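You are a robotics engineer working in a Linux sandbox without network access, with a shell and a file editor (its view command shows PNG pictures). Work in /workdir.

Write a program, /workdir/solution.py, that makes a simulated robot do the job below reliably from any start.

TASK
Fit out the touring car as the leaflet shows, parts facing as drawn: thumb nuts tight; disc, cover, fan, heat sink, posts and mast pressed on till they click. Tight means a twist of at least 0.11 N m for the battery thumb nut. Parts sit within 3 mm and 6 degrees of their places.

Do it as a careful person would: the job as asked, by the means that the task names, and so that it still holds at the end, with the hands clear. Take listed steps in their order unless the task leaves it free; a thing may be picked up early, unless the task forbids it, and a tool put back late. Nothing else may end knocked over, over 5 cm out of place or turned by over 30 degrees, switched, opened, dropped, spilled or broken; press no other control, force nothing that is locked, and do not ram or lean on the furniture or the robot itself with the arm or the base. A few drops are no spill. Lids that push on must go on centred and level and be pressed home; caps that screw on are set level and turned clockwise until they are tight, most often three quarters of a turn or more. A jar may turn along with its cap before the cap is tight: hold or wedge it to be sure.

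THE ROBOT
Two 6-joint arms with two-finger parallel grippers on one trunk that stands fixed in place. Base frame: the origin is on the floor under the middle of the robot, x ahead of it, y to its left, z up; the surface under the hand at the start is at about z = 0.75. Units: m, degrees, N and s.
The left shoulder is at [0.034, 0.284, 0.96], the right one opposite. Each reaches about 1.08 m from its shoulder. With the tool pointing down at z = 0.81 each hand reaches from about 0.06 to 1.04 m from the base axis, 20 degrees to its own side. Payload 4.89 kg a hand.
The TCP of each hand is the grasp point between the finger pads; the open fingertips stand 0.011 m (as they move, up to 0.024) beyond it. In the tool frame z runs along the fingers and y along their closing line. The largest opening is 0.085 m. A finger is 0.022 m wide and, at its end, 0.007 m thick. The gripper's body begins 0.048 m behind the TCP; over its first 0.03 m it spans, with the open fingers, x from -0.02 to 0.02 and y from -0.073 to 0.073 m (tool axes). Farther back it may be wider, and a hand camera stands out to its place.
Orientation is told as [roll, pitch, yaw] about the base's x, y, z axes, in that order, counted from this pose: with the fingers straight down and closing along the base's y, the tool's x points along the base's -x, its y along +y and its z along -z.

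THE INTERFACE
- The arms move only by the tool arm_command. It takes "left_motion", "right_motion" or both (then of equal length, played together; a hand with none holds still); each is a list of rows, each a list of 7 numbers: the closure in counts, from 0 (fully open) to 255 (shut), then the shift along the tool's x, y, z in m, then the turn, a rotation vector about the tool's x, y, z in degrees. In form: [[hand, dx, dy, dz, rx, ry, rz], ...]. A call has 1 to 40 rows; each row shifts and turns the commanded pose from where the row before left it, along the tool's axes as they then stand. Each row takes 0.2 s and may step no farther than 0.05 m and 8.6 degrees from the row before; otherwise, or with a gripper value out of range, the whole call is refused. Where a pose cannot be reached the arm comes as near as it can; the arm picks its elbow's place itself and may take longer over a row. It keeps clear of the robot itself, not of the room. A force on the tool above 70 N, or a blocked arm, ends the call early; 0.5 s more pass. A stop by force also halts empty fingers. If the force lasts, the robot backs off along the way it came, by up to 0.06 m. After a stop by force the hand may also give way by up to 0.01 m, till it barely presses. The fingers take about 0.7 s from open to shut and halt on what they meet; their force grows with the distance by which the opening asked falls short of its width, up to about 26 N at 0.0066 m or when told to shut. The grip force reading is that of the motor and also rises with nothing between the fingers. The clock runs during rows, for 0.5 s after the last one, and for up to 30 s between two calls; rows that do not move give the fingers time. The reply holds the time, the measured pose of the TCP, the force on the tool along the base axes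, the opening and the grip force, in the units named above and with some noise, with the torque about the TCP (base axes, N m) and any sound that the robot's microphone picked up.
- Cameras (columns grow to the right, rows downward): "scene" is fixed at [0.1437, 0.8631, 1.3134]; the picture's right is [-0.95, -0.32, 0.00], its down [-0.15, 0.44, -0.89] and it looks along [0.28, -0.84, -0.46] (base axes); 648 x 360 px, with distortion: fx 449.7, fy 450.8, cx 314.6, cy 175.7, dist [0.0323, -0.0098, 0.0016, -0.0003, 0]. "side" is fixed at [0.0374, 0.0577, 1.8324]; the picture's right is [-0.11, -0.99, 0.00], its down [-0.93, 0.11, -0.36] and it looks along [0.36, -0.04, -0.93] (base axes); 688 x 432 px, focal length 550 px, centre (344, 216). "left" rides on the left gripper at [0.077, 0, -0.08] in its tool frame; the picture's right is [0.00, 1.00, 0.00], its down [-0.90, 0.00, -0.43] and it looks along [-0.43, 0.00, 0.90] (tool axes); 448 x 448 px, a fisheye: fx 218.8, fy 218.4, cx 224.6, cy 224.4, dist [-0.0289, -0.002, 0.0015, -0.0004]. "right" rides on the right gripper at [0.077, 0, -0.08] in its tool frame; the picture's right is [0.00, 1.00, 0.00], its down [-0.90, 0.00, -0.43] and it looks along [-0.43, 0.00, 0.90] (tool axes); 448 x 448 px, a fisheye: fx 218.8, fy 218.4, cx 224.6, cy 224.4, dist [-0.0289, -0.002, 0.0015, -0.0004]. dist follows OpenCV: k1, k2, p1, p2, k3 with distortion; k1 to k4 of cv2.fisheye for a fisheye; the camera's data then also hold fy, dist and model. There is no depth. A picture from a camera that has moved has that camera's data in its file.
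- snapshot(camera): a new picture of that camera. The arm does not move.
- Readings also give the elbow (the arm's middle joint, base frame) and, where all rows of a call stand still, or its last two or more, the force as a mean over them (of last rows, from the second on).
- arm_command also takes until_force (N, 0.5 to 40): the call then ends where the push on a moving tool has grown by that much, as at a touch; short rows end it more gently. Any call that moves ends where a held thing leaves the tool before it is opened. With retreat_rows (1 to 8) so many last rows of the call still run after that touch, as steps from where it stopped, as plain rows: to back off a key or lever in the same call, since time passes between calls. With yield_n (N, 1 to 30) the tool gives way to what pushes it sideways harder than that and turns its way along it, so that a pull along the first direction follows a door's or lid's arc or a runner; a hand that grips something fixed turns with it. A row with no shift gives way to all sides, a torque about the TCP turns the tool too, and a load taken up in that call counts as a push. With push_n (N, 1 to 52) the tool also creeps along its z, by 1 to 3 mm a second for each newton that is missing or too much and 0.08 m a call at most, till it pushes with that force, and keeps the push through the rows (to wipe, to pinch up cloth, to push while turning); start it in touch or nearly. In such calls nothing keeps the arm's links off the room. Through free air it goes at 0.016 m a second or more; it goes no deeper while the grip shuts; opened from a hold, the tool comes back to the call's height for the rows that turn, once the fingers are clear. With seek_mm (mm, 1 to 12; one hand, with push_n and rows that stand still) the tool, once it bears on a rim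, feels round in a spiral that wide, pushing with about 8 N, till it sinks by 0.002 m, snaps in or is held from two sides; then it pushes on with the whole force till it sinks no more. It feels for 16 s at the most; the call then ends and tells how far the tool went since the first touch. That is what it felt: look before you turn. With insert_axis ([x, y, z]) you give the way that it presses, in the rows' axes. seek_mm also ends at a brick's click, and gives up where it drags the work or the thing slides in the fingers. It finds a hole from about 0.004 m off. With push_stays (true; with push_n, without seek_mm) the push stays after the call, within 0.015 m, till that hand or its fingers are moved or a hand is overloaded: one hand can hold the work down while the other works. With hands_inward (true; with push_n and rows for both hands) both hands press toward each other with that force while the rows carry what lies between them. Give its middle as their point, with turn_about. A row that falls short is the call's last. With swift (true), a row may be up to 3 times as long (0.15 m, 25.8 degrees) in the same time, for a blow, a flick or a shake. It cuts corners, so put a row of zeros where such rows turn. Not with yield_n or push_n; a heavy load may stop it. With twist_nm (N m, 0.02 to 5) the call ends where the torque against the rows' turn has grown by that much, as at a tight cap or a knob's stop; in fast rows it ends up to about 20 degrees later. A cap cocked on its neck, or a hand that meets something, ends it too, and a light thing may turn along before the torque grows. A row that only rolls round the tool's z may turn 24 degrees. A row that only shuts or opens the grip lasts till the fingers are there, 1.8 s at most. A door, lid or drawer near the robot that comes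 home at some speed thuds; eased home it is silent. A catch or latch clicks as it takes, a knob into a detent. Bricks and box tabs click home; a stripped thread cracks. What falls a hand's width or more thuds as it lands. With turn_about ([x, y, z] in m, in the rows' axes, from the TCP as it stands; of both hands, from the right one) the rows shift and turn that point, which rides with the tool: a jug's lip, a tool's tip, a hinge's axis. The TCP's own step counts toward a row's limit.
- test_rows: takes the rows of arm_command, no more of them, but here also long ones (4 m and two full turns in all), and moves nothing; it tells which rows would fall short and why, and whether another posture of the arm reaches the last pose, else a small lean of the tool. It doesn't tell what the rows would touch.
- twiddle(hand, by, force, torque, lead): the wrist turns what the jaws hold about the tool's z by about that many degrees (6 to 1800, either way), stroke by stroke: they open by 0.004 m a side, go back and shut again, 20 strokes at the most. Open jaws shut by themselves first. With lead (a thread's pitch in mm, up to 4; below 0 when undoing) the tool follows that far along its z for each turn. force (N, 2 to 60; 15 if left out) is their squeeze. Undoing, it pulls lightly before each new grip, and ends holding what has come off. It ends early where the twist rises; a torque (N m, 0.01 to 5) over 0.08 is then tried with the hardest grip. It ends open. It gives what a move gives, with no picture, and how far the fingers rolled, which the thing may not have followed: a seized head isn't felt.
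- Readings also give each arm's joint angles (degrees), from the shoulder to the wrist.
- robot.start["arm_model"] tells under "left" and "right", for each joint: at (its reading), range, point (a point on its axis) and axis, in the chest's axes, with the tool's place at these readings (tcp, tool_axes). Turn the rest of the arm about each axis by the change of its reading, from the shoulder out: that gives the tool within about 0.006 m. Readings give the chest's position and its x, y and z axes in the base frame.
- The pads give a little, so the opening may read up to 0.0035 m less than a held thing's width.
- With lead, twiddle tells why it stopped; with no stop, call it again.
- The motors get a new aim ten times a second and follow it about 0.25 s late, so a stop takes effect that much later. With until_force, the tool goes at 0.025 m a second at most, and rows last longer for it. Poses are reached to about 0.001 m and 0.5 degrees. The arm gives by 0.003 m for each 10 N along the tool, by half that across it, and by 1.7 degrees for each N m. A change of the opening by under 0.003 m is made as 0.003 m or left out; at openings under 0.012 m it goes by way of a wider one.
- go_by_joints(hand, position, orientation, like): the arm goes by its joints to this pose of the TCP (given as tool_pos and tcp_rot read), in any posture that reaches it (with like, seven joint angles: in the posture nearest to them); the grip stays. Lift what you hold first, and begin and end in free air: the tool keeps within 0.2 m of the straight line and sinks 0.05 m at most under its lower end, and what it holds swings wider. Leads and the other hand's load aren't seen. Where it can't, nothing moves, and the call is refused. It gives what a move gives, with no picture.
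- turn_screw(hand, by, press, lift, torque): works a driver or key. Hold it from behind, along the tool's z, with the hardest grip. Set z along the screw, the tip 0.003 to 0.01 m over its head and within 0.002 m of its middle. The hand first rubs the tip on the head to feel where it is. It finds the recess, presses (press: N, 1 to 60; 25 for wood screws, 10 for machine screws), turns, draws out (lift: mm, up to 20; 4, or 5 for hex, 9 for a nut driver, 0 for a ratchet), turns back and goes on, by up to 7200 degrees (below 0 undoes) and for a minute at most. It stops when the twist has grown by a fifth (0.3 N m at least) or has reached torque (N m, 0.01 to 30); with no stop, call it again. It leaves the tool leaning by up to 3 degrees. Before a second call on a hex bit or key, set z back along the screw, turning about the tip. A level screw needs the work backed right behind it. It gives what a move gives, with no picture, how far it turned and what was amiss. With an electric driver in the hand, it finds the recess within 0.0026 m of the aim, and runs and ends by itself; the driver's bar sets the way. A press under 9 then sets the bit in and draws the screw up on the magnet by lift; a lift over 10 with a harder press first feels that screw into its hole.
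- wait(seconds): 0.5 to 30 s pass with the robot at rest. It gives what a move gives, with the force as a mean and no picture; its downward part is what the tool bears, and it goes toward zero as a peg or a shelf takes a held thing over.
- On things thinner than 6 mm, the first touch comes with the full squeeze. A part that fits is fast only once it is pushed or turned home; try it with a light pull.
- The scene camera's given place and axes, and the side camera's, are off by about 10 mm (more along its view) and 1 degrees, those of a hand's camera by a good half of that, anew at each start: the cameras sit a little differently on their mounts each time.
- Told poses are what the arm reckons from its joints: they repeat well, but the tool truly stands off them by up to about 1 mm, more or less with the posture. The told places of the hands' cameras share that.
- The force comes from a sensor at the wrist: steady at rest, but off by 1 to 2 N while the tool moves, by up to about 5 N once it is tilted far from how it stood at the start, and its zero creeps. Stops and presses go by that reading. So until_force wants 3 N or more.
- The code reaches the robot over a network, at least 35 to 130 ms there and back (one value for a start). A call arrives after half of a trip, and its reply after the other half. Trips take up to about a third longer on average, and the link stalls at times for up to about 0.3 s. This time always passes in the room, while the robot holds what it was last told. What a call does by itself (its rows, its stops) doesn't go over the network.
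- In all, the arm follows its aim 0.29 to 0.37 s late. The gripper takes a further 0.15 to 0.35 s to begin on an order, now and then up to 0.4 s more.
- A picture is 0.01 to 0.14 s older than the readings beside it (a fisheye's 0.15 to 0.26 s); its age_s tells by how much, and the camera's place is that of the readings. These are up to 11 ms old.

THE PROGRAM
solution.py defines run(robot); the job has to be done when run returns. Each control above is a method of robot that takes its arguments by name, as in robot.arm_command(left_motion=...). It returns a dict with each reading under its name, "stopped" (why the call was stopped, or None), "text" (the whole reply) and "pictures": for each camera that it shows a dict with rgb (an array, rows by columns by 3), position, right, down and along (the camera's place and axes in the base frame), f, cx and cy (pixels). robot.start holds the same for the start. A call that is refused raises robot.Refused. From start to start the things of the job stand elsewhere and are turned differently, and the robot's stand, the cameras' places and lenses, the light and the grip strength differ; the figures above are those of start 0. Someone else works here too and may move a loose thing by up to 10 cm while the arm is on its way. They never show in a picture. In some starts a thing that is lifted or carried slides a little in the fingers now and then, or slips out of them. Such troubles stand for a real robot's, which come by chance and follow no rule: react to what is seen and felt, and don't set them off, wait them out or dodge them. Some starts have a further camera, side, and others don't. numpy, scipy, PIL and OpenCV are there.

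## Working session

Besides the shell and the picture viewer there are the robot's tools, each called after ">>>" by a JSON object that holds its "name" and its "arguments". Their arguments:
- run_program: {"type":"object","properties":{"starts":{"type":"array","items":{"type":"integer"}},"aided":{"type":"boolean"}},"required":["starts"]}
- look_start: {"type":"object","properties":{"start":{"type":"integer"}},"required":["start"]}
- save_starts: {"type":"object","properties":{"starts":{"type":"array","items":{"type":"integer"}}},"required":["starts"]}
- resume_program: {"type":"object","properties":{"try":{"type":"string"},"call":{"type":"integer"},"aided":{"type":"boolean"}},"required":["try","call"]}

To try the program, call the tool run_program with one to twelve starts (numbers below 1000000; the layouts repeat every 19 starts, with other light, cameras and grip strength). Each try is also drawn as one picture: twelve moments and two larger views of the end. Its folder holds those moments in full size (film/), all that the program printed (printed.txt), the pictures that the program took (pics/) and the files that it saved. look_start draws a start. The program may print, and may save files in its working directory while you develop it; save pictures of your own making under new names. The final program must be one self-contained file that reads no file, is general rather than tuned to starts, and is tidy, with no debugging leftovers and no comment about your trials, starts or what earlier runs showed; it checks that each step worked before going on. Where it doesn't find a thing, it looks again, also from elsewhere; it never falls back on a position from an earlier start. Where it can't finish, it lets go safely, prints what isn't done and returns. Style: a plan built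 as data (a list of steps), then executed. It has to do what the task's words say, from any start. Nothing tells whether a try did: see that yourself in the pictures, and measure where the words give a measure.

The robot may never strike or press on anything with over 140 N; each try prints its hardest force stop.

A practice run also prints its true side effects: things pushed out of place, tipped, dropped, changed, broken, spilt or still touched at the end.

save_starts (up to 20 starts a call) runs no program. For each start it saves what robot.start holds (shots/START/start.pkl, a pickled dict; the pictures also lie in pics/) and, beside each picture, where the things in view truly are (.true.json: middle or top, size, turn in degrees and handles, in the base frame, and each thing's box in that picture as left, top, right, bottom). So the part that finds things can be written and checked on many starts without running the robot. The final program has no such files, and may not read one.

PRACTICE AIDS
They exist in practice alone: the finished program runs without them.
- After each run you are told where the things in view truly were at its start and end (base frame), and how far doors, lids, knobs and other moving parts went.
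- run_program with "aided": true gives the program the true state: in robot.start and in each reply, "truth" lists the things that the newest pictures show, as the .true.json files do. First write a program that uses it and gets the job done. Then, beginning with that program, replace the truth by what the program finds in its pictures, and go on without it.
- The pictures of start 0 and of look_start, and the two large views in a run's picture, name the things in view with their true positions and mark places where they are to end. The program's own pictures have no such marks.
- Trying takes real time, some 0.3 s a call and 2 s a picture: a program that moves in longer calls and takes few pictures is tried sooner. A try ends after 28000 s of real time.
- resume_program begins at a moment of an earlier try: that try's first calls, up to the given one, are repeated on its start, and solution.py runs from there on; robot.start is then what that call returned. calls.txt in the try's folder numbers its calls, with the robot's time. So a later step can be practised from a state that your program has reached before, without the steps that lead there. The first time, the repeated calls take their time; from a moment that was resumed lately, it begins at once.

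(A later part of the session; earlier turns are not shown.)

```bash
cd /workdir; cat > dev/lg.py <<'EOF'
import sys,re
for l in open(sys.argv[1]):
    l=l.rstrip()
    l=re.sub(r"'stopped in row \d+ \(\w+ hand\): the force on the tool changed by as much as was asked[^']*'","STOP",l)
    l=re.sub(r"'insert_axis': \[[^\]]*\],? ?","",l); l=re.sub(r"\s+"," ",l.replace("[] {}","").replace(" {}","")).replace("[ ","[").replace(" ]","]")
    if len(sys.argv)>2 and "until_force" in l and "sound" not in l: continue
    print(l)
EOF
python3 dev/lg.py runs/013_start2/log.txt q | head -230
```

```text
motor
 t=6 z=385.5 F=[0.8 -0.6 -0.3] w=85.3 [] {"left joints allow a turn about the tool's z of": [130.0, -210.0]}
 t=11 z=31.5 F=[-0.3 -0.1 0.4] w=85.3 [] {"right joints allow a turn about the tool's z of": [110.0, -230.0]}
 t=16 z=49.3 F=[0.9 -1.2 -0.3] w=85.3 [] {"right joints allow a turn about the tool's z of": [230.0, -120.0]}
 t=19 z=77.2 F=[0.4 0.4 -1.1] w=85.3 [] {"right joints allow a turn about the tool's z of": [160.0, -180.0]}
 located 0.66 [-226.01 -163.84 2.11] rot [0.57 -0. -27.76]
 grip direct=True c3.6 22/15 w36+10/7
 t=25 z=77.1 F=[0.8 0.3 -1.2] w=45.2 [] {'left_mean force': [0.32, -0.23, -0.32], 'right_mean force': [0.46, 0.44, -1.37], "right joints allow a turn about the tool's z of": [160.0, -180.0]}
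 t=29 z=55.8 F=[1.4 -1.2 -0.2] w=45.2 [] {"right joints allow a turn about the tool's z of": [150.0, -190.0]}
 t=30 z=55.9 F=[0.7 -1.4 -0.2] w=45.2 [] {"right joints allow a turn about the tool's z of": [150.0, -190.0]}
 t=31 z=54.6 F=[1.2 -0.9 0.] w=45.2 [] {"right joints allow a turn about the tool's z of": [150.0, -190.0]}
 t=32 z=56.7 F=[0.9 -1.8 -0.2] w=45.2 [] {"right joints allow a turn about the tool's z of": [150.0, -190.0]}
 t=37 z=20.7 F=[1.3 -0.9 0.4] w=35.9 [] {'left_mean force': [0.34, -0.29, -0.38], 'right_mean force': [1.37, -1.47, 0.3], "right joints allow a turn about the tool's z of": [150.0, -190.0]}
 took: left 0.6 width 35.9/36.0 [1.3 -0.9 0.4] [0.55 0.05 0.04 0.29 0.13 0.3]
 t=38 z=34.7 F=[1.1 -1.6 -2.2] w=35.9 [] {"right joints allow a turn about the tool's z of": [150.0, -190.0]}
 t=40 z=94.5 F=[0.9 -1.3 -2.4] w=35.9 [] {"right joints allow a turn about the tool's z of": [150.0, -190.0]}
 lifted support 0.70 [0.17 0.17 0.18 0.06 -0.29 0.3]
 t=45 z=112.4 F=[0.9 -0.7 -0.7] w=35.9 [] {"right joints allow a turn about the tool's z of": [150.0, -190.0]}
 hover support 0.70 [-0.61 0.34 0.49 0.13 -0.98 -0.06]
 t=48 z=80.8 F=[-0.2 -0.4 -0.9] w=35.9 [] {"right joints allow a turn about the tool's z of": [150.0, -190.0]}
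 t=50 z=80.3 F=[0.5 -0.4 -1.1] w=35.9 [] {"right joints allow a turn about the tool's z of": [150.0, -190.0]}
 t=51 z=81.3 F=[0.5 -0.5 -1.] w=35.9 [] {"right joints allow a turn about the tool's z of": [150.0, -190.0]}
 felt [0.15 0.12 -0.4]
 t=55 z=66.3 F=[0.7 -0.7 0.8] w=42.4 [] {'left_mean force': [0.03, -0.01, -0.18], 'right_mean force': [0.53, -0.54, 0.77], "right joints allow a turn about the tool's z of": [150.0, -190.0]}
 t=57 z=90.1 F=[0.5 -0.5 -0.5] w=42.4 [] {"right joints allow a turn about the tool's z of": [150.0, -190.0]}
 t=58 z=140.7 F=[0.6 -0.7 0.3] w=42.4 [] {"right joints allow a turn about the tool's z of": [150.0, -190.0]}
 t=60 z=140.6 F=[0.5 -0.6 -0.3] w=85.3 [] {'left_mean force': [-0.05, 0.12, -0.15], 'right_mean force': [0.62, -0.45, -0.15], "right joints allow a turn about the tool's z of": [150.0, -190.0]}
 t=63 z=93.0 F=[1.3 -1.5 -0.7] w=85.3 [] {"right joints allow a turn about the tool's z of": [210.0, -130.0]}
 t=66 z=107.2 F=[1.6 -1.4 0.] w=85.3 [] {"right joints allow a turn about the tool's z of": [310.0, -30.0]}
 t=68 z=76.8 F=[0. -0.6 0.5] w=85.3 [] {"right joints allow a turn about the tool's z of": [260.0, -80.0]}
 seated 0.54 [-0.1 0.75 0.3] [0.43 -2.19 0.03]
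speed controller
 t=75 z=404.7 F=[0.4 0. 0.] w=85.3 [] {"right joints allow a turn about the tool's z of": [190.0, -160.0]}
 t=82 z=37.5 F=[0.5 1.1 -1.5] w=85.3 [] {"left joints allow a turn about the tool's z of": [110.0, -240.0]}
 t=86 z=38.4 F=[0.7 -0.2 1.5] w=85.3 [] {"left joints allow a turn about the tool's z of": [10.0, -330.0]}
 t=91 z=37.8 F=[-0.7 -0.3 -2.1] w=85.3 [] {"left joints allow a turn about the tool's z of": [200.0, -140.0]}
 located 0.61 [287.72 -158.86 -5.21] rot [0.43 0.44 74.8]
 grip direct=True c0.7 1/0 w32+10/10
 t=95 z=37.7 F=[-0.5 -0.2 -2.8] w=41.6 [] {'left_mean force': [-0.5, -0.1, -2.34], "left joints allow a turn about the tool's z of": [200.0, -140.0], 'right_mean force': [0.17, 0.06, 0.0]}
 t=97 z=43.2 F=[0.2 0.3 -0.5] w=41.6 [] {"left joints allow a turn about the tool's z of": [150.0, -190.0]}
 t=98 z=44.3 F=[0.8 0.1 -0.4] w=41.6 [] {"left joints allow a turn about the tool's z of": [150.0, -190.0]}
 t=100 z=43.4 F=[0.6 -0.2 0.2] w=41.6 [] {"left joints allow a turn about the tool's z of": [150.0, -190.0]}
 t=101 z=43.4 F=[0.2 -0.4 -0.3] w=41.6 [] {"left joints allow a turn about the tool's z of": [150.0, -190.0]}
 t=105 z=15.4 F=[0. -0.3 0.5] w=32.0 [] {'left_mean force': [0.13, -0.03, 0.2], "left joints allow a turn about the tool's z of": [150.0, -190.0], 'right_mean force': [0.24, 0.04, 0.02]}
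 took: left 0.2 width 32.0/32.0 [0. -0.3 0.5] [0.15 -0.11 -0.02 0.08 0.03 0.25]
 t=107 z=29.5 F=[0. -0.2 -0.6] w=32.0 [] {"left joints allow a turn about the tool's z of": [150.0, -190.0]}
 t=108 z=89.4 F=[0. -0.6 -0.8] w=32.0 [] {"left joints allow a turn about the tool's z of": [150.0, -190.0]}
 lifted support 0.61 [-0.26 -0.18 0.78 -0.57 -0.7 0.14]
 t=114 z=99.9 F=[-0.4 0.1 -0.6] w=32.0 [] {"left joints allow a turn about the tool's z of": [110.0, -230.0]}
 hover support 0.59 [-0.09 0.16 0.03 -0.04 -0.14 0.01]
 t=118 z=69.8 F=[-0.4 -0.2 0.] w=32.0 [] {"left joints allow a turn about the tool's z of": [110.0, -230.0]}
 t=119 z=69.8 F=[-0.2 0.3 -0.2] w=32.0 [] {"left joints allow a turn about the tool's z of": [110.0, -230.0]}
 t=120 z=70.1 F=[-0.6 -0.1 -0.7] w=32.0 [] {"left joints allow a turn about the tool's z of": [110.0, -230.0]}
 felt [-0.42 0.23 0.26]
 t=124 z=61.2 F=[0.2 -0.3 0.2] w=42.1 [] {'left_mean force': [0.15, -0.4, 0.32], "left joints allow a turn about the tool's z of": [110.0, -230.0], 'right_mean force': [0.24, -0.17, -0.22]}
 t=125 z=86.0 F=[0.1 -0.1 -0.2] w=42.1 [] {"left joints allow a turn about the tool's z of": [110.0, -230.0]}
 t=127 z=136.1 F=[0. 0.2 -0.2] w=42.1 [] {"left joints allow a turn about the tool's z of": [110.0, -230.0]}
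 t=129 z=136.2 F=[0.1 -0.2 -0.5] w=84.8 [] {'left_mean force': [-0.02, -0.04, -0.19], "left joints allow a turn about the tool's z of": [110.0, -230.0], 'right_mean force': [0.25, -0.13, -0.39]}
 t=130 z=82.2 F=[1.3 0.5 -0.4] w=84.8 [] {"left joints allow a turn about the tool's z of": [100.0, -240.0]}
 t=135 z=81.7 F=[-0.7 -0.2 -2.2] w=84.8 [] {"left joints allow a turn about the tool's z of": [230.0, -110.0]}
 t=139 z=82.3 F=[0.1 -1. 0.9] w=84.8 [] {"left joints allow a turn about the tool's z of": [320.0, -20.0]}
 seated 0.62 [0.08 0.37 0.07] [0.07 0.11 0.2]
receiver
 t=145 z=49.1 F=[-1. -1.1 2.1] w=84.8 [] {"left joints allow a turn about the tool's z of": [320.0, -20.0]}
 t=149 z=50.2 F=[-1. -0.6 -1.4] w=84.8 [] {"left joints allow a turn about the tool's z of": [230.0, -110.0]}
 t=152 z=61.8 F=[0.6 0.6 -2.2] w=84.8 [] {"left joints allow a turn about the tool's z of": [130.0, -210.0]}
 located 0.61 [319.13 60.83 8.61] rot [-0.47 0.98 131.44]
 grip direct=True c0.7 1/0 w22+10/10
 t=156 z=61.7 F=[0.2 0.8 -2.3] w=32.0 [] {'left_mean force': [0.28, 0.62, -2.29], "left joints allow a turn about the tool's z of": [130.0, -210.0], 'right_mean force': [0.2, -0.36, -0.36]}
 t=159 z=56.0 F=[0.1 -0.6 0.] w=32.0 [] {"left joints allow a turn about the tool's z of": [210.0, -140.0]}
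 t=160 z=55.2 F=[-0.2 -0.3 0.1] w=32.0 [] {"left joints allow a turn about the tool's z of": [210.0, -140.0]}
 t=161 z=56.2 F=[-0.6 -0.3 0.1] w=32.0 [] {"left joints allow a turn about the tool's z of": [210.0, -140.0]}
 t=162 z=55.5 F=[0. -0.3 0.2] w=32.0 [] {"left joints allow a turn about the tool's z of": [210.0, -140.0]}
 t=166 z=33.6 F=[0. -0.3 0.1] w=22.1 [] {'left_mean force': [0.0, -0.32, 0.15], "left joints allow a turn about the tool's z of": [210.0, -140.0], 'right_mean force': [0.24, -0.21, -0.36]}
 took: left 0.6 width 22.1/22.0 [0. -0.3 0.1] [-0.68 0.11 -0.14 0.1 -0.07 -0.]
 t=168 z=47.4 F=[-0.2 -0.2 -0.1] w=22.1 [] {"left joints allow a turn about the tool's z of": [210.0, -140.0]}
 t=169 z=107.7 F=[-0.1 -0.4 -0.3] w=22.1 [] {"left joints allow a turn about the tool's z of": [210.0, -140.0]}
 lifted support 0.44 [-0.79 -0.12 0.58 0.29 -1.06 -0.11]
 t=174 z=103.5 F=[0. -0.5 0.3] w=22.1 [] {"left joints allow a turn about the tool's z of": [280.0, -60.0]}
 hover support 0.76 [-0.2 -0.05 0.08 0.17 -0.88 0.19]
 t=178 z=72.4 F=[-0.4 0. 0.1] w=22.1 [] {"left joints allow a turn about the tool's z of": [280.0, -60.0]}
 t=179 z=72.3 F=[-0.2 -0.2 -0.1] w=22.1 [] {"left joints allow a turn about the tool's z of": [280.0, -60.0]}
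 t=180 z=72.4 F=[0.1 0.3 0.] w=22.1 [] {"left joints allow a turn about the tool's z of": [280.0, -60.0]}
 felt [0.07 0.07 6.01]
 t=187 {'push_n': 10, 'seek_mm': 3} z=63.1 F=[0.2 -0.1 1.6] w=22.1 ['the left tool went since the first touch: [-0.0007, 0.0016, -0.0055]', 'stopped in row 4 (left hand): it sank and bears again, or is held from two sides; the commanded pose is now the measured one'] {"left joints allow a turn about the tool's z of": [280.0, -60.0], 'stopped in row 4 (left hand)': 'it sank and bears again, or is held from two sides; the commanded pose is now the measured one', 'right_mean force': [0.11, -0.2, 0.0], 'the left tool went since the first touch': [-0.0007, 0.0016, -0.0055], 'left_mean force': [-0.47, 0.08, 6.91]}
 sought [1.47 0.39 0.51]
 t=189 z=63.2 F=[-0.2 -0.2 0.3] w=32.0 [] {'left_mean force': [0.04, -0.16, 0.39], "left joints allow a turn about the tool's z of": [280.0, -60.0], 'right_mean force': [0.09, -0.17, 0.01]}
 t=190 z=87.8 F=[0.1 -0.2 -0.2] w=32.0 [] {"left joints allow a turn about the tool's z of": [280.0, -60.0]}
 t=192 z=137.8 F=[-0.1 0. -0.1] w=32.0 [] {"left joints allow a turn about the tool's z of": [280.0, -60.0]}
 t=194 z=137.8 F=[0. -0.5 0.2] w=85.3 [] {'left_mean force': [0.02, -0.03, 0.03], "left joints allow a turn about the tool's z of": [280.0, -60.0], 'right_mean force': [0.08, -0.18, -0.01]}
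 t=195 z=77.7 F=[-0.9 -1. -0.1] w=85.3 [] {"left joints allow a turn about the tool's z of": [290.0, -50.0]}
 t=199 z=76.8 F=[0. 0.3 -2.1] w=85.3 [] {"left joints allow a turn about the tool's z of": [190.0, -150.0]}
 t=203 z=77.4 F=[1.2 0.6 1.1] w=85.3 [] {"left joints allow a turn about the tool's z of": [70.0, -280.0]}
 seated 0.82 [0.53 0.37 0.38] [-0.05 0.23 -0.34]
servo
 t=208 z=66.7 F=[0.8 0.7 -0.2] w=85.3 [] {"left joints allow a turn about the tool's z of": [70.0, -270.0]}
 t=213 z=66.4 F=[-0.5 -0.5 -2.7] w=85.3 [] {"left joints allow a turn about the tool's z of": [210.0, -140.0]}
 t=217 z=66.3 F=[-0.3 -0.8 2.] w=85.3 [] {"left joints allow a turn about the tool's z of": [330.0, -10.0]}
 located 0.65 [247.26 57.18 21.27] rot [-0.07 0.27 -115.35]
 grip direct=True c0.2 0/0 w20+10/10
 t=221 z=66.3 F=[-0.5 -1.1 1.8] w=30.4 [] {'left_mean force': [-0.43, -0.8, 1.92], "left joints allow a turn about the tool's z of": [330.0, -10.0], 'right_mean force': [-0.3, -0.35, 0.18]}
 t=222 z=81.7 F=[0.2 -0.3 -0.1] w=30.4 [] {"left joints allow a turn about the tool's z of": [330.0, -20.0]}
 t=224 z=80.5 F=[-0.6 0.1 -0.4] w=30.4 [] {"left joints allow a turn about the tool's z of": [330.0, -10.0]}
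 t=225 z=80.6 F=[-0.1 -0.2 -0.2] w=30.4 [] {"left joints allow a turn about the tool's z of": [330.0, -10.0]}
 t=226 z=80.7 F=[-0.1 -0.4 -0.1] w=30.4 [] {"left joints allow a turn about the tool's z of": [330.0, -10.0]}
 t=230 z=39.5 F=[-0.2 -0.5 -0.1] w=20.0 [] {'left_mean force': [-0.31, -0.5, 0.18], "left joints allow a turn about the tool's z of": [330.0, -10.0], 'right_mean force': [-0.31, -0.5, -0.11]}
 took: left 1.1 width 20.0/20.0 [-0.2 -0.5 -0.1] [-0.56 0.07 -0.87 -0.15 0.18 0.1]
 t=232 z=52.9 F=[0.1 0.1 -0.4] w=20.0 [] {"left joints allow a turn about the tool's z of": [330.0, -10.0]}
 t=234 z=113.5 F=[0. 0. -1.1] w=20.0 [] {"left joints allow a turn about the tool's z of": [330.0, -10.0]}
 lifted support 0.76 [-0.76 -0.12 1.35 -0.02 0.25 0.49]
 t=242 z=115.5 F=[0.2 -0.3 -0.1] w=20.0 [] {"left joints allow a turn about the tool's z of": [100.0, -240.0]}
 hover support 0.66 [-0.71 0.37 0.68 0.02 -0.51 -0.36]
 t=246 z=84.9 F=[-0.4 -0.4 0.] w=20.0 [] {"left joints allow a turn about the tool's z of": [100.0, -240.0]}
 t=247 z=84.8 F=[-0.3 -0.5 -0.4] w=20.0 [] {"left joints allow a turn about the tool's z of": [100.0, -240.0]}
 t=248 z=84.7 F=[-0.1 -0.1 -0.3] w=20.0 [] {"left joints allow a turn about the tool's z of": [100.0, -240.0]}
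 felt [-0.03 0.39 10.43]
 t=254 {'push_n': 10, 'seek_mm': 3} z=68.3 F=[-0.2 -0.6 1.2] w=20.0 ['the left tool went since the first touch: [-0.0001, -0.0008, -0.0117]', 'stopped in row 4 (left hand): it sank and bears again, or is held from two sides; the commanded pose is now the measured one'] {"left joints allow a turn about the tool's z of": [100.0, -240.0], 'stopped in row 4 (left hand)': 'it sank and bears again, or is held from two sides; the commanded pose is now the measured one', 'right_mean force': [-0.32, -0.22, -0.3], 'the left tool went since the first touch': [-0.0001, -0.0008, -0.0117], 'left_mean force': [-1.21, 0.06, 6.42]}
 sought [-1.17 0.41 -1.46]
 t=255 z=68.2 F=[-0.2 -0.4 0.6] w=29.9 [] {'left_mean force': [-0.2, -0.32, 0.37], "left joints allow a turn about the tool's z of": [100.0, -240.0], 'right_mean force': [-0.34, -0.18, -0.34]}
 t=257 z=92.8 F=[-0.5 -0.8 -0.1] w=29.9 [] {"left joints allow a turn about the tool's z of": [100.0, -240.0]}
 t=258 z=143.0 F=[-0.1 0.1 -0.5] w=29.9 [] {"left joints allow a turn about the tool's z of": [100.0, -240.0]}
 t=260 z=142.9 F=[-0.4 0.1 -0.5] w=85.3 [] {'left_mean force': [-0.17, 0.04, -0.27], "left joints allow a turn about the tool's z of": [100.0, -240.0], 'right_mean force': [-0.24, 0.02, -0.43]}
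 t=262 z=76.4 F=[0.3 0.3 -0.2] w=85.3 [] {"left joints allow a turn about the tool's z of": [100.0, -240.0]}
 t=265 z=94.0 F=[0.3 0.5 -2.1] w=85.3 [] {"left joints allow a turn about the tool's z of": [160.0, -180.0]}
 t=270 z=94.1 F=[-1.4 -0.6 -0.3] w=85.3 [] {"left joints allow a turn about the tool's z of": [290.0, -50.0]}
 seated 0.57 [0.75 0.29 0.05] [-0.26 -1.54 -0.52]
heat sink
 t=276 z=384.0 F=[-0.3 -0.2 -0.2] w=85.3 [] {"left joints allow a turn about the tool's z of": [130.0, -210.0]}
 t=283 z=31.5 F=[0.1 -0.5 0.3] w=85.3 [] {"right joints allow a turn about the tool's z of": [110.0, -240.0]}
 t=290 z=50.7 F=[1.4 -2. -0.3] w=85.3 [] {"right joints allow a turn about the tool's z of": [290.0, -50.0]}
 t=292 z=48.6 F=[0. -0.4 -0.9] w=85.3 [] {"right joints allow a turn about the tool's z of": [280.0, -60.0]}
 located 0.51 [-198.78 -106.27 8.74] rot [-0.95 -0.2 3.76]
 grip direct=True c0.5 1/0 w26+10/10
 t=295 z=48.6 F=[-0.2 -0.2 -0.7] w=35.9 [] {'left_mean force': [-0.33, -0.36, -0.05], 'right_mean force': [0.0, -0.31, -0.7], "right joints allow a turn about the tool's z of": [280.0, -60.0]}
 t=296 z=55.5 F=[-0.2 0.3 -0.5] w=35.9 [] {"right joints allow a turn about the tool's z of": [260.0, -90.0]}
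 t=298 z=55.5 F=[-0.2 -0.1 -0.7] w=35.9 [] {"right joints allow a turn about the tool's z of": [260.0, -90.0]}
 t=299 z=55.5 F=[-0.4 -0.7 -0.4] w=35.9 [] {"right joints allow a turn about the tool's z of": [260.0, -90.0]}
 t=300 z=55.6 F=[-0.3 -0.6 -0.6] w=35.9 [] {"right joints allow a turn about the tool's z of": [260.0, -90.0]}
 t=304 z=32.8 F=[0.4 -0.4 1.7] w=26.0 [] {'left_mean force': [-0.34, -0.33, -0.06], 'right_mean force': [0.02, -0.37, 0.99], "right joints allow a turn about the tool's z of": [260.0, -90.0]}
 took: left 0.6 width 26.0/26.0 [0.4 -0.4 1.7] [-0.26 -0.42 -0.44 0.06 -0.12 -0.03]
 t=305 z=45.7 F=[-0.1 -0.1 -1.3] w=26.0 [] {"right joints allow a turn about the tool's z of": [260.0, -90.0]}
 t=307 z=106.6 F=[0.1 -0.3 -1.2] w=26.0 [] {"right joints allow a turn about the tool's z of": [260.0, -90.0]}
 lifted support 0.66 [-0.85 -0.45 0.78 -0.33 -0.83 0.15]
 t=310 z=134.1 F=[0. 0.1 0.1] w=26.0 [] {"right joints allow a turn about the tool's z of": [240.0, -100.0]}
 hover support 0.70 [-0.1 -0.23 0.13 -0.37 -0.34 -0.18]
 t=314 z=102.2 F=[-0.6 0.4 -0.2] w=26.0 [] {"right joints allow a turn about the tool's z of": [240.0, -100.0]}
 t=315 z=102.2 F=[0. 0.2 -0.7] w=26.0 [] {"right joints allow a turn about the tool's z of": [240.0, -100.0]}
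 t=316 z=102.1 F=[-0.1 -0.3 -0.4] w=26.0 [] {"right joints allow a turn about the tool's z of": [240.0, -100.0]}
 felt [0.65 0.22 -1.73]
 t=327 {'push_n': 25, 'seek_mm': 3} z=88.8 F=[0.4 -1.7 1.6] w=26.0 ['the right tool went since the first touch: [0.0004, 0.0014, -0.0014]', 'heard: snap', 'stopped in row 4 (right hand): it sank and bears again, or is held from two sides; the commanded pose is now the measured one'] {'the right tool went since the first touch': [0.0004, 0.0014, -0.0014], 'heard': 'snap', 'right_mean force': [-0.74, -1.13, 8.62], 'stopped in row 4 (right hand)': 'it sank and bears again, or is held from two sides; the commanded pose is now the measured one', 'left_mean force': [-0.31, -0.14, 0.15], "right joints allow a turn about the tool's z of": [240.0, -100.0]}
 sought [1.11 -0.15 -3.23]
 t=329 z=88.6 F=[0.4 -0.1 -0.6] w=35.6 [] {'left_mean force': [-0.24, -0.28, -0.07], 'right_mean force': [0.05, -0.51, -0.05], "right joints allow a turn about the tool's z of": [240.0, -100.0]}
 t=331 z=113.0 F=[-0.1 -0.1 -1.1] w=35.6 [] {"right joints allow a turn about the tool's z of": [240.0, -100.0]}
 t=332 z=163.3 F=[0. -0.2 -0.9] w=35.6 [] {"right joints allow a turn about the tool's z of": [240.0, -100.0]}
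 t=334 z=163.2 F=[-0.6 -0.3 -0.9] w=85.3 [] {'left_mean force': [-0.25, -0.28, -0.07], 'right_mean force': [-0.11, -0.25, -0.89], "right joints allow a turn about the tool's z of": [240.0, -100.0]}
 t=336 z=89.9 F=[-0.1 -0.5 0.1] w=85.3 [] {"right joints allow a turn about the tool's z of": [230.0, -110.0]}
 t=339 z=109.2 F=[0.8 -0.4 -0.4] w=85.3 [] {"right joints allow a turn about the tool's z of": [330.0, -10.0]}
 t=342 z=108.7 F=[1.6 -2.2 -0.9] w=85.3 [] {"right joints allow a turn about the tool's z of": [280.0, -60.0]}
 seated 0.58 [0.64 0.16 -2.61] [-0.8 -0.59 -0.54]
fan
 t=349 z=403.8 F=[0. 0. -1.] w=85.3 [] {"right joints allow a turn about the tool's z of": [190.0, -160.0]}
 t=354 z=57.5 F=[0.7 0.6 -0.1] w=85.3 [] {"left joints allow a turn about the tool's z of": [80.0, -260.0]}
 t=361 z=43.0 F=[-0.4 0.3 0.4] w=85.3 [] {"left joints allow a turn about the tool's z of": [260.0, -80.0]}
 t=363 z=74.3 F=[-1.1 -0.2 -0.7] w=85.3 [] {"left joints allow a turn about the tool's z of": [280.0, -60.0]}
 located 0.74 [192.18 102.13 5.92] rot [-0.09 -0.02 77.95]
 grip direct=True c0.9 0/0 w25+10/10
 t=366 z=74.3 F=[-0.8 -1.1 -0.7] w=34.8 [] {'left_mean force': [-1.1, -0.51, -0.55], "left joints allow a turn about the tool's z of": [280.0, -60.0], 'right_mean force': [0.06, -0.39, -0.49]}
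 t=368 z=50.0 F=[-0.3 -0.1 0.1] w=34.8 [] {"left joints allow a turn about the tool's z of": [260.0, -90.0]}
 t=369 z=50.0 F=[0.3 0.2 -0.3] w=34.8 [] {"left joints allow a turn about the tool's z of": [260.0, -90.0]}
 t=370 z=51.0 F=[-0.2 0.2 0.1] w=34.8 [] {"left joints allow a turn about the tool's z of": [260.0, -90.0]}
 t=371 z=50.9 F=[-0.4 0. 0.1] w=34.8 [] {"left joints allow a turn about the tool's z of": [260.0, -80.0]}
 t=375 z=28.4 F=[-0.3 0. 0.3] w=25.2 [] {'left_mean force': [-0.37, 0.13, 0.2], "left joints allow a turn about the tool's z of": [260.0, -90.0], 'right_mean force': [-0.19, -0.24, -0.62]}
 took: left 1.2 width 25.2/25.0 [-0.3 0. 0.3] [0.99 -0.04 0.69 0.04 0.18 0.]
 t=376 z=42.3 F=[-0.3 0. 0.] w=25.2 [] {"left joints allow a turn about the tool's z of": [260.0, -90.0]}
 t=378 z=102.5 F=[-0.2 -0.4 -0.4] w=25.2 [] {"left joints allow a turn about the tool's z of": [260.0, -90.0]}
 lifted support 0.61 [-0.14 -0.21 -0.08 -0.22 -0.77 0.06]
 t=382 z=113.9 F=[0. 0.2 0.] w=25.2 [] {"left joints allow a turn about the tool's z of": [290.0, -50.0]}
 hover support 0.63 [0.07 -0.02 0.12 0.18 0.54 -0.09]
 t=386 z=82.1 F=[-0.2 0. 0.4] w=25.2 [] {"left joints allow a turn about the tool's z of": [290.0, -50.0]}
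 t=387 z=82.2 F=[-0.7 0. -0.2] w=25.2 [] {"left joints allow a turn about the tool's z of": [290.0, -50.0]}
 t=388 z=82.3 F=[0. 0. 0.4] w=25.2 [] {"left joints allow a turn about the tool's z of": [290.0, -60.0]}
 felt [0.02 0.16 1.4]
 t=397 {'push_n': 25, 'seek_mm': 3} z=75.4 F=[-0.8 -0.5 1.9] w=25.2 ['the left tool went since the first touch: [-0.0023, 0.0007, -0.0006]', 'heard: snap', 'stopped in row 4 (left hand): it sank and bears again, or is held from two sides; the commanded pose is now the measured one'] {'heard': 'snap', "left joints allow a turn about the tool's z of": [290.0, -50.0], 'stopped in row 4 (left hand)': 'it sank and bears again, or is held from two sides; the commanded pose is now the measured one', 'right_mean force': [0.47, -0.28, -0.13], 'the left tool went since the first touch': [-0.0023, 0.0007, -0.0006], 'left_mean force': [-0.16, 1.61, 8.19]}
 sought [0.71 0.88 0.43]
 t=399 z=74.5 F=[-0.6 -0.5 -0.2] w=34.8 [] {'left_mean force': [-0.42, 0.06, 0.38], "left joints allow a turn about the tool's z of": [290.0, -50.0], 'right_mean force': [0.29, -0.05, -0.38]}
 t=400 z=98.9 F=[0. 0.1 -0.4] w=34.8 [] {"left joints allow a turn about the tool's z of": [290.0, -50.0]}
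 t=402 z=149.0 F=[-0.1 0. -0.7] w=34.8 [] {"left joints allow a turn about the tool's z of": [290.0, -50.0]}
 t=404 z=148.9 F=[0.1 -0.1 -0.1] w=85.3 [] {'left_mean force': [-0.19, 0.04, -0.28], "left joints allow a turn about the tool's z of": [290.0, -50.0], 'right_mean force': [0.32, -0.04, -0.35]}
 t=406 z=72.7 F=[0. 0. 0.] w=85.3 [] {"left joints allow a turn about the tool's z of": [280.0, -60.0]}
 t=408 z=91.9 F=[-0.8 0.2 -2.3] w=85.3 [] {"left joints allow a turn about the tool's z of": [230.0, -110.0]}
 t=412 z=92.9 F=[0. 0.8 -1.3] w=85.3 [] {"left joints allow a turn about the tool's z of": [140.0, -210.0]}
 seated 0.68 [0.49 0.7 0.37] [-0.76 0.22 0.04]
cover
 t=418 z=49.5 F=[0.6 1. -1.9] w=85.3 [] {"left joints allow a turn about the tool's z of": [140.0, -200.0]}
 t=422 z=49.2 F=[0.9 0.4 0.7] w=85.3 [] {"left joints allow a turn about the tool's z of": [40.0, -300.0]}
 t=424 z=29.6 F=[-0.5 -0.2 -0.1] w=85.3 [] {"left joints allow a turn about the tool's z of": [60.0, -290.0]}
 located 0.76 [258.97 -88.85 6.45] rot [-0.41 -0.57 19.88]
 grip direct=True c0.2 1/0 w29+10/10
 t=427 z=29.6 F=[-0.6 0.2 0.] w=39.3 [] {'left_mean force': [-0.45, 0.05, -0.11], "left joints allow a turn about the tool's z of": [60.0, -290.0], 'right_mean force': [0.04, -0.35, -0.61]}
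 t=429 z=51.8 F=[-1.1 0.1 0.] w=39.3 [] {"left joints allow a turn about the tool's z of": [100.0, -240.0]}
 t=430 z=51.7 F=[-0.9 0. -0.6] w=39.3 [] {"left joints allow a turn about the tool's z of": [100.0, -240.0]}
 t=432 z=51.8 F=[-0.6 -0.3 -0.3] w=39.3 [] {"left joints allow a turn about the tool's z of": [100.0, -240.0]}
 t=433 z=50.5 F=[-0.3 -0.3 0.2] w=39.3 [] {"left joints allow a turn about the tool's z of": [100.0, -240.0]}
 t=437 z=26.4 F=[-0.4 -0.5 0.1] w=28.9 [] {'left_mean force': [-0.16, -0.3, 0.16], "left joints allow a turn about the tool's z of": [100.0, -240.0], 'right_mean force': [-0.02, -0.28, -0.59]}
 took: left 0.8 width 28.9/29.0 [-0.4 -0.5 0.1] [0.23 -0.15 -0.7 -0.01 -0.32 0.13]
 t=438 z=40.3 F=[-0.4 -0.1 -0.7] w=28.9 [] {"left joints allow a turn about the tool's z of": [100.0, -240.0]}
 t=440 z=100.6 F=[-0.2 -0.1 -0.5] w=28.9 [] {"left joints allow a turn about the tool's z of": [100.0, -240.0]}
 lifted support 0.73 [-0.6 -0.08 0.7 0.19 -0.5 -0.14]
 t=444 z=106.6 F=[-0.8 -0.5 0.4] w=28.9 [] {"left joints allow a turn about the tool's z of": [100.0, -240.0]}
 hover support 0.71 [0.26 0.12 -0.31 0.16 -0.08 -0.06]
 t=448 z=74.3 F=[-0.7 0. 0.4] w=28.9 [] {"left joints allow a turn about the tool's z of": [100.0, -240.0]}
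 t=449 z=75.0 F=[-0.2 -0.3 0.3] w=28.9 [] {"left joints allow a turn about the tool's z of": [100.0, -240.0]}
 t=450 z=75.0 F=[-0.1 -0.1 -0.2] w=28.9 [] {"left joints allow a turn about the tool's z of": [100.0, -240.0]}
 felt [0.05 0.14 1.16]
 t=460 {'push_n': 25, 'seek_mm': 3} z=62.6 F=[0.5 -0.6 1.8] w=28.9 ['the left tool went since the first touch: [-0.0008, 0.0, -0.0011]', 'heard: snap', 'stopped in row 4 (left hand): it sank and bears again, or is held from two sides; the commanded pose is now the measured one'] {'heard': 'snap', "left joints allow a turn about the tool's z of": [100.0, -240.0], 'stopped in row 4 (left hand)': 'it sank and bears again, or is held from two sides; the commanded pose is now the measured one', 'right_mean force': [-0.15, -0.19, -0.62], 'the left tool went since the first touch': [-0.0008, 0.0, -0.0011], 'left_mean force': [0.12, -0.22, 8.2]}
 sought [-0.02 0.45 -0.23]
 t=462 z=62.7 F=[0. 0. 0.3] w=39.3 [] {'left_mean force': [0.08, -0.33, 0.18], "left joints allow a turn about the tool's z of": [100.0, -240.0], 'right_mean force': [-0.4, -0.27, -0.42]}
 t=464 z=87.3 F=[-0.1 0.2 0.2] w=39.3 [] {"left joints allow a turn about the tool's z of": [100.0, -240.0]}
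 t=465 z=136.8 F=[-0.3 -0.2 -0.2] w=39.3 [] {"left joints allow a turn about the tool's z of": [100.0, -240.0]}
 t=467 z=136.8 F=[-0.4 0. -0.2] w=85.3 [] {'left_mean force': [-0.29, -0.22, -0.47], "left joints allow a turn about the tool's z of": [100.0, -240.0], 'right_mean force': [-0.38, -0.26, -0.49]}
 t=469 z=66.3 F=[0. 0. 0.4] w=85.3 [] {"left joints allow a turn about the tool's z of": [110.0, -230.0]}
 t=476 z=97.9 F=[-1.3 -0.9 0.2] w=85.3 [] {"left joints allow a turn about the tool's z of": [290.0, -50.0]}
 t=478 z=82.9 F=[0.2 0. 0.3] w=85.3 [] {"left joints allow a turn about the tool's z of": [280.0, -60.0]}
 seated 0.76 [0.6 0.38 0.17] [0.01 -0.69 -0.32]
disc
 t=484 z=41.5 F=[-1.2 -1.1 0.8] w=85.3 [] {"left joints allow a turn about the tool's z of": [290.0, -50.0]}
 t=488 z=41.9 F=[-0.5 0.6 -2.1] w=85.3 [] {"left joints allow a turn about the tool's z of": [170.0, -180.0]}
 t=494 z=40.7 F=[0.4 -0.1 1.7] w=85.3 [] {"left joints allow a turn about the tool's z of": [10.0, -330.0]}
 located 0.70 [332.86 -105.79 4.63] rot [1.83 -0.01 -11.46]
 grip direct=True c1.7 2/0 w20+10/10Traceback (most recent call last):
  File "/workdir/dev/lg.py", line 7, in <module>
    print(l)
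    ~~~~~^^^
BrokenPipeError: [Errno 32] Broken pipe
```

View /workdir/runs/013_start2/film.png

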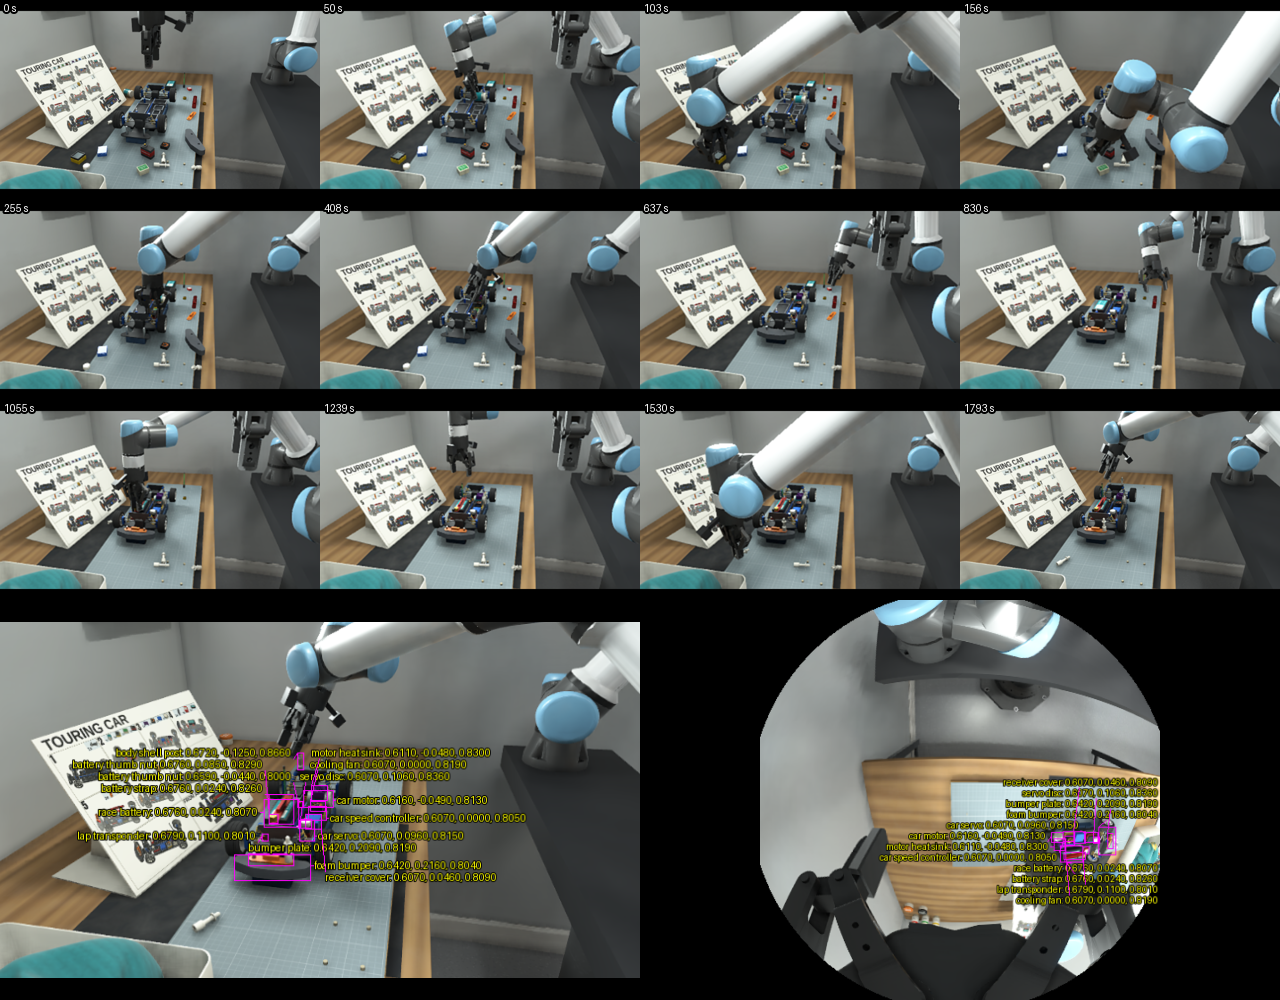

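```bash
cd /workdir
cat > dev/lg.py <<'EOF'
import sys,re
out=[]
for l in open(sys.argv[1]):
    l=l.rstrip()
    if l.lstrip().startswith('t='):
        m=re.search(r"\] \{.*$",l); 
        if m: l=l[:m.start()+1]
        l=re.sub(r"'stopped in row \d+ \(\w+ hand\): the force on the tool changed by as much as was asked[^']*'","STOP",l)
        l=re.sub(r"'insert_axis': \[[^\]]*\],? ?","",l).replace('; the commanded pose is now the measured one','').replace('it sank and bears again, or is held from two sides','SANK')
        l=re.sub(r"stopped in row \d+ \(\w+ hand\): |the \w+ tool went since the | F=\[[^\]]*\]","",l)
        if l.endswith('[]') or l.endswith('[STOP]'): continue
    l=re.sub(r"\s+"," ",l).replace("[ ","[").replace(" ]","]")
    out.append(l)
s='\n'.join(out)
if len(sys.argv)>2: s=s[s.index(sys.argv[2]):]
if len(sys.argv)>3: s=s[:s.index(sys.argv[3])]
print(s)
EOF
python3 dev/lg.py runs/013_start2/log.txt disc | grep -v "lifted\|located"
```

```text
disc
 grip direct=True c1.7 2/0 w20+10/10
 took: left 1.0 width 20.0/20.0 [-0.4 -0.1 0.] [0.68 0.68 -0.19 -0.09 0.2 -0.3]
 hover support 0.00 [-0.38 0.41 0.3 0. 1.46 0.01]
 t=527 {'until_force': 4} z=95.0 w=20.0 ["the force on the tool changed by as much as was asked; the commanded pose now lies on the row's line, as far along as th"]
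 felt [-0.03 -0.58 3.99]
 t=530 {'push_n': 25, 'seek_mm': 3} z=90.7 w=20.0 ['first touch: [-0.0009, 0.0007, -0.0045]', 'heard: snap', 'SANK']
 sought [0.56 0.5 -0.3]
 seated 0.68 [0.26 -0.03 0.66] [0.09 -0.94 -0.12]
foam bumper
 grip direct=True c0.3 0/0 w36+10/10
 took: left 0.5 width 24.4/36.0 [-0.8 0.4 3.5] [-0.16 -0.5 -0.94 0.11 0.06 -0.23]
 hover support 0.20 [0.27 0.3 0.2 0.37 -0.14 -0.13]
 t=586 {'until_force': 4} z=91.8 w=24.4 ["the force on the tool changed by as much as was asked; the commanded pose now lies on the row's line, as far along as th"]
 felt [-0.48 0.17 20.87]
 t=591 {'push_n': 10, 'seek_mm': 3} z=60.4 w=35.9 ['first touch: [-0.0005, 0.002, -0.0308]', 'SANK']
 sought [1.16 0.76 -10.53]
 seated 0.68 [0.09 0.97 0.44] [-0.09 0.25 0.04]
transponder
 grip direct=True c3.8 17/15 w24+10/7
 took: left 0.5 width 23.9/24.0 [0.2 -0.9 -1.1] [0.27 0.13 -0.2 -0.27 0.01 0.]
 hover support 0.54 [0.36 0.2 -0.14 0.01 1.43 0.19]
 t=659 {'until_force': 4} z=60.5 w=23.9 ["the force on the tool changed by as much as was asked; the commanded pose now lies on the row's line, as far along as t"]
 felt [1.2 0.58 0.05]
 seated 0.58 [0.34 0.25 -0.61] [-1.01 -1.85 -0.17]
battery
 grip direct=True c0.2 3/0 w47+10/10
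 took: left 0.6 width 47.6/47.0 [0.1 -0.9 0.1] [0.29 -0.29 0.4 0.08 0.04 -0.17]
 hover support 0.61 [-0.35 0.01 0.13 -0.32 -0.5 -0.17]
 t=723 {'until_force': 4} z=66.2 w=47.6 ["the force on the tool changed by as much as was asked; the commanded pose now lies on the row's line, as far along as t"]
 felt [0.23 -0.24 4.29]
 t=731 {'push_n': 10, 'seek_mm': 3} z=58.8 w=47.3 ['first touch: [-0.0009, -0.0014, -0.0043]', 'SANK']
 sought [-2.12 0.8 -3.12]
 seated 0.56 [-0.16 0.33 -0.54] [2.56 0.01 0.21]
bumper plate
 grip direct=True c0.6 1/0 w7+10/10
 took: left 0.6 width 7.3/6.6 [0.1 0.2 0.2] [0.19 0.01 0.52 -0.27 0.2 0.24]
 hover support 0.67 [0.06 -0. -0.3 -0.05 -0.04 0.06]
 t=797 {'until_force': 4} z=74.8 w=6.8 ["the force on the tool changed by as much as was asked; the commanded pose now lies on the row's line, as far along as t"]
 felt [-0.24 0.01 0.68]
 seated 0.79 [-0.02 -0.07 0.63] [0.07 2.54 -0.17]
strap
 grip direct=True c0.5 1/0 w7+10/10
 took: left 0.9 width 8.1/7.0 [-0.3 -0.3 -0.3] [0.51 0.75 0.01 0.06 0.05 0.05]
 hover support 0.74 [0.48 0.14 -0.42 -0.06 -0.47 -0.17]
 t=862 {'until_force': 4} z=94.3 w=8.1 ["the force on the tool changed by as much as was asked; the commanded pose now lies on the row's line, as far along as t"]
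 felt [0.51 -0.29 11.98]
 t=868 {'push_n': 10, 'seek_mm': 3} z=82.1 w=8.1 ['first touch: [-0.0014, -0.0011, -0.0001]', 'SANK']
 sought [-0.77 0.48 -0.21]
 seated 0.69 [-0.65 0.79 0.98] [-1.68 0.08 0.16]
thumb nut
 grip direct=True c0.8 0/0 w16+10/10
 took: left 0.2 width 14.8/16.0 [0.3 0. -1.] [0.05 0.1 -0.23 0.01 -0.07 -0.19]
 hover support 0.59 [-0.01 -0.11 0.39 0.13 1.05 -0.01]
 t=928 {'until_force': 4} z=88.2 w=14.8 ["the force on the tool changed by as much as was asked; the commanded pose now lies on the row's line, as far along as t"]
 felt [0.68 0.02 4.26]
 t=993 {'twiddle': 1} z=85.4 w=23.9 ['fingers rolled: 1080.0', 'strokes: 7']
 twiddled [-0.98 1.09 1.47] None
 t=1055 {'twiddle': 1} z=84.2 w=23.9 ['fingers rolled: 900.0', 'strokes: 6']
 twiddled [0.15 0.92 0.26] None
 t=1088 {'twiddle': 1} z=84.0 w=23.1 ['fingers rolled: 181.0', 'strokes: 4', 'stopped: the twist at the wrist rose to the torque asked for']
 twiddled [0.45 0.44 0.06] the twist at the wrist rose to the torque asked for
 seated 0.60 [0.45 0.73 0.78] [0.6 1.27 6.1]
thumb nut
 grip direct=True c1.0 3/0 w16+10/10
 took: left 1.3 width 15.1/16.0 [-0.5 0. -0.7] [-0.9 -0.96 -0.15 0.09 -0.01 -0.42]
 hover support 0.55 [-0.17 -0.07 0.27 -0.07 -0.4 0.01]
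 t=1147 {'until_force': 4} z=91.9 w=14.8 ["the force on the tool changed by as much as was asked; the commanded pose now lies on the row's line, as far along as t"]
 felt [0.7 0.03 8.18]
 t=1168 {'twiddle': 1} z=91.7 w=0.0 ['fingers rolled: 170.0', 'strokes: 2', 'stopped: the grip shut on nothing']
 twiddled [-0.16 2.02 7.98] the grip shut on nothing
 seated 0.00 [-0.37 1.15 -1.61] [7.14 -4.8 -4.72]
mast
 grip direct=True c0.1 0/0 w5+10/10
 took: left 0.8 width 3.1/4.6 [-1.3 0.6 -0.6] [-0.13 -0.36 -0.61 -0.09 0.22 -0.02]
 hover support 0.37 [-0.25 0.01 -0.05 0.06 0.91 0.01]
 t=1230 {'until_force': 4} z=98.9 w=3.1 ["the force on the tool changed by as much as was asked; the commanded pose now lies on the row's line, as far along as t"]
 felt [0.47 -0.18 8.43]
 t=1232 {'push_n': 25, 'seek_mm': 3} z=90.4 w=3.1 ['first touch: [-0.0003, 0.0, -0.0085]', 'heard: snap', 'SANK']
 sought [0.48 -0.06 -0.07]
 seated 0.57 [-0.01 -0.18 1.06] [-0.13 0.17 8.48]
post
 grip direct=None c30.8 1/0 w7+10/10
 took: left 0.2 width 6.8/7.0 [-0.2 0. 0.3] [-0.02 -0.05 -0.19 -0.31 -0.25 0.31]
 above spot support 0.61 [0.23 -0.11 -0.01 -0.06 2.51 -0.25]
 down, left 0.8
 grip direct=True c5.5 58/30 w13+7/7
 took: left 0.4 width 12.7/13.0 [1.1 -1.1 3.9] [0.13 -0.43 -0.23 0.05 -0.09 0.01]
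 hover support 0.00 [-0.01 -0.09 0.2 -0.82 -0.16 0.48]
 t=1349 {'until_force': 4} z=82.8 w=12.7 ["the force on the tool changed by as much as was asked; the commanded pose now lies on the row's line, as far along as th"]
 felt [0.43 -0.12 8.4]
 t=1359 {'push_n': 25, 'seek_mm': 3} z=72.9 w=12.7 ['first touch: [-0.0017, 0.0001, -0.0033]', 'heard: snap', 'SANK']
 sought [0.2 1.62 0.21]
 seated 0.64 [-0.56 1.25 0.63] [-0.26 -0.07 0.57]
post
 grip direct=None c31.2 2/0 w13+10/10
 took: left 0.7 width 12.7/13.0 [0.1 -0.3 0.5] [-0.68 -0.13 0.36 0.02 0.2 -0.05]
 above spot support 0.57 [0.16 0.06 0.22 -0.01 1.38 0.09]
 down, left 0.2
 grip direct=None c31.1 1/0 w13+10/10
 took: left 1.3 width 12.7/13.0 [-0.2 -0.3 0.7] [0.14 -0.43 0.48 -0.01 -0.19 0.35]
 above spot support 0.56 [-0.19 -0.17 0.25 -0.01 -0.03 -0.16]
 down, left 0.4
 grip direct=None c31.1 1/0 w13+10/10
 took: left 0.7 width 12.7/13.0 [-0.1 -0.4 0.7] [-0.04 -0.65 -0.24 -0.08 -0.18 0.01]
 above spot support 0.61 [-0.2 -0. 0.35 0.01 0.62 -0.09]
 down, left 0.7
 grip direct=None c31.1 1/0 w13+10/10
 took: left 0.4 width 12.7/13.0 [0.2 0.2 0.3] [-0.19 0.46 -0.13 -0.02 0.28 -0.03]
 above spot support 0.57 [-0.15 -0.01 0.27 0. -0.07 0.07]
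 down, left 0.7
 hover support 0.17 [0.32 0.01 0.04 -0. 0.91 -0.07]
 felt [0.5 0.82 -2.6]
 t=1565 {'push_n': 25, 'seek_mm': 3} z=24.0 w=23.7 ['first touch: [0.0031, 0.0025, -0.0001]']
 sought [3.33 -2.97 -4.96]
 seated 0.72 [0.78 -0.41 -0.09] [-7.95 5.99 0.04]
post
 grip direct=True c2.0 59/0 w7+10/10
 took: left 1.0 width 6.8/7.0 [2.8 0.3 1.5] [0.06 0.01 -0.96 0.35 0.23 0.05]
 hover support 0.00 [-0.68 0.14 -0.1 0.05 0.4 0.02]
 t=1630 {'until_force': 4} z=138.8 w=6.8 ["the force on the tool changed by as much as was asked; the commanded pose now lies on the row's line, as far along as th"]
 felt [-0.35 0.12 1.53]
 t=1648 {'push_n': 25, 'seek_mm': 3} z=136.1 w=6.8 ['first touch: [0.0014, -0.0022, -0.0023]']
 sought [-2.51 -1.19 -1.09]
 seated 0.44 [-0.18 -0.05 1.68] [0.35 0.15 6.82]
post
 grip direct=False c9.4 29/60 w13+4/7
 took: left 0.4 width 12.7/13.0 [-0.4 0. -2.] [-0.18 0.18 -0.17 -0.01 -0.01 0.05]
 above spot support 0.62 [0.28 0.15 -0.03 0.08 0.08 0.12]
 down, left 1.1
 grip direct=True c0.6 0/0 w7+10/10
 took: left 0.6 width 6.8/7.0 [-0.3 0. 0.3] [0.23 -0.39 -0.37 -0.12 -0.08 0.01]
 hover support 0.46 [0.26 0.04 -0.03 -0.09 0.2 0.]
 t=1758 {'until_force': 4} z=137.9 w=6.8 ["the force on the tool changed by as much as was asked; the commanded pose now lies on the row's line, as far along as th"]
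 felt [0.02 -0.16 1.34]
 t=1775 {'push_n': 25, 'seek_mm': 3} z=135.9 w=6.8 ['first touch: [0.0017, -0.0011, -0.0016]']
 sought [-0.89 -2.09 -0.66]
 seated 0.60 [-0.24 -0.31 1.53] [-0.09 -0.02 -10.95]
```

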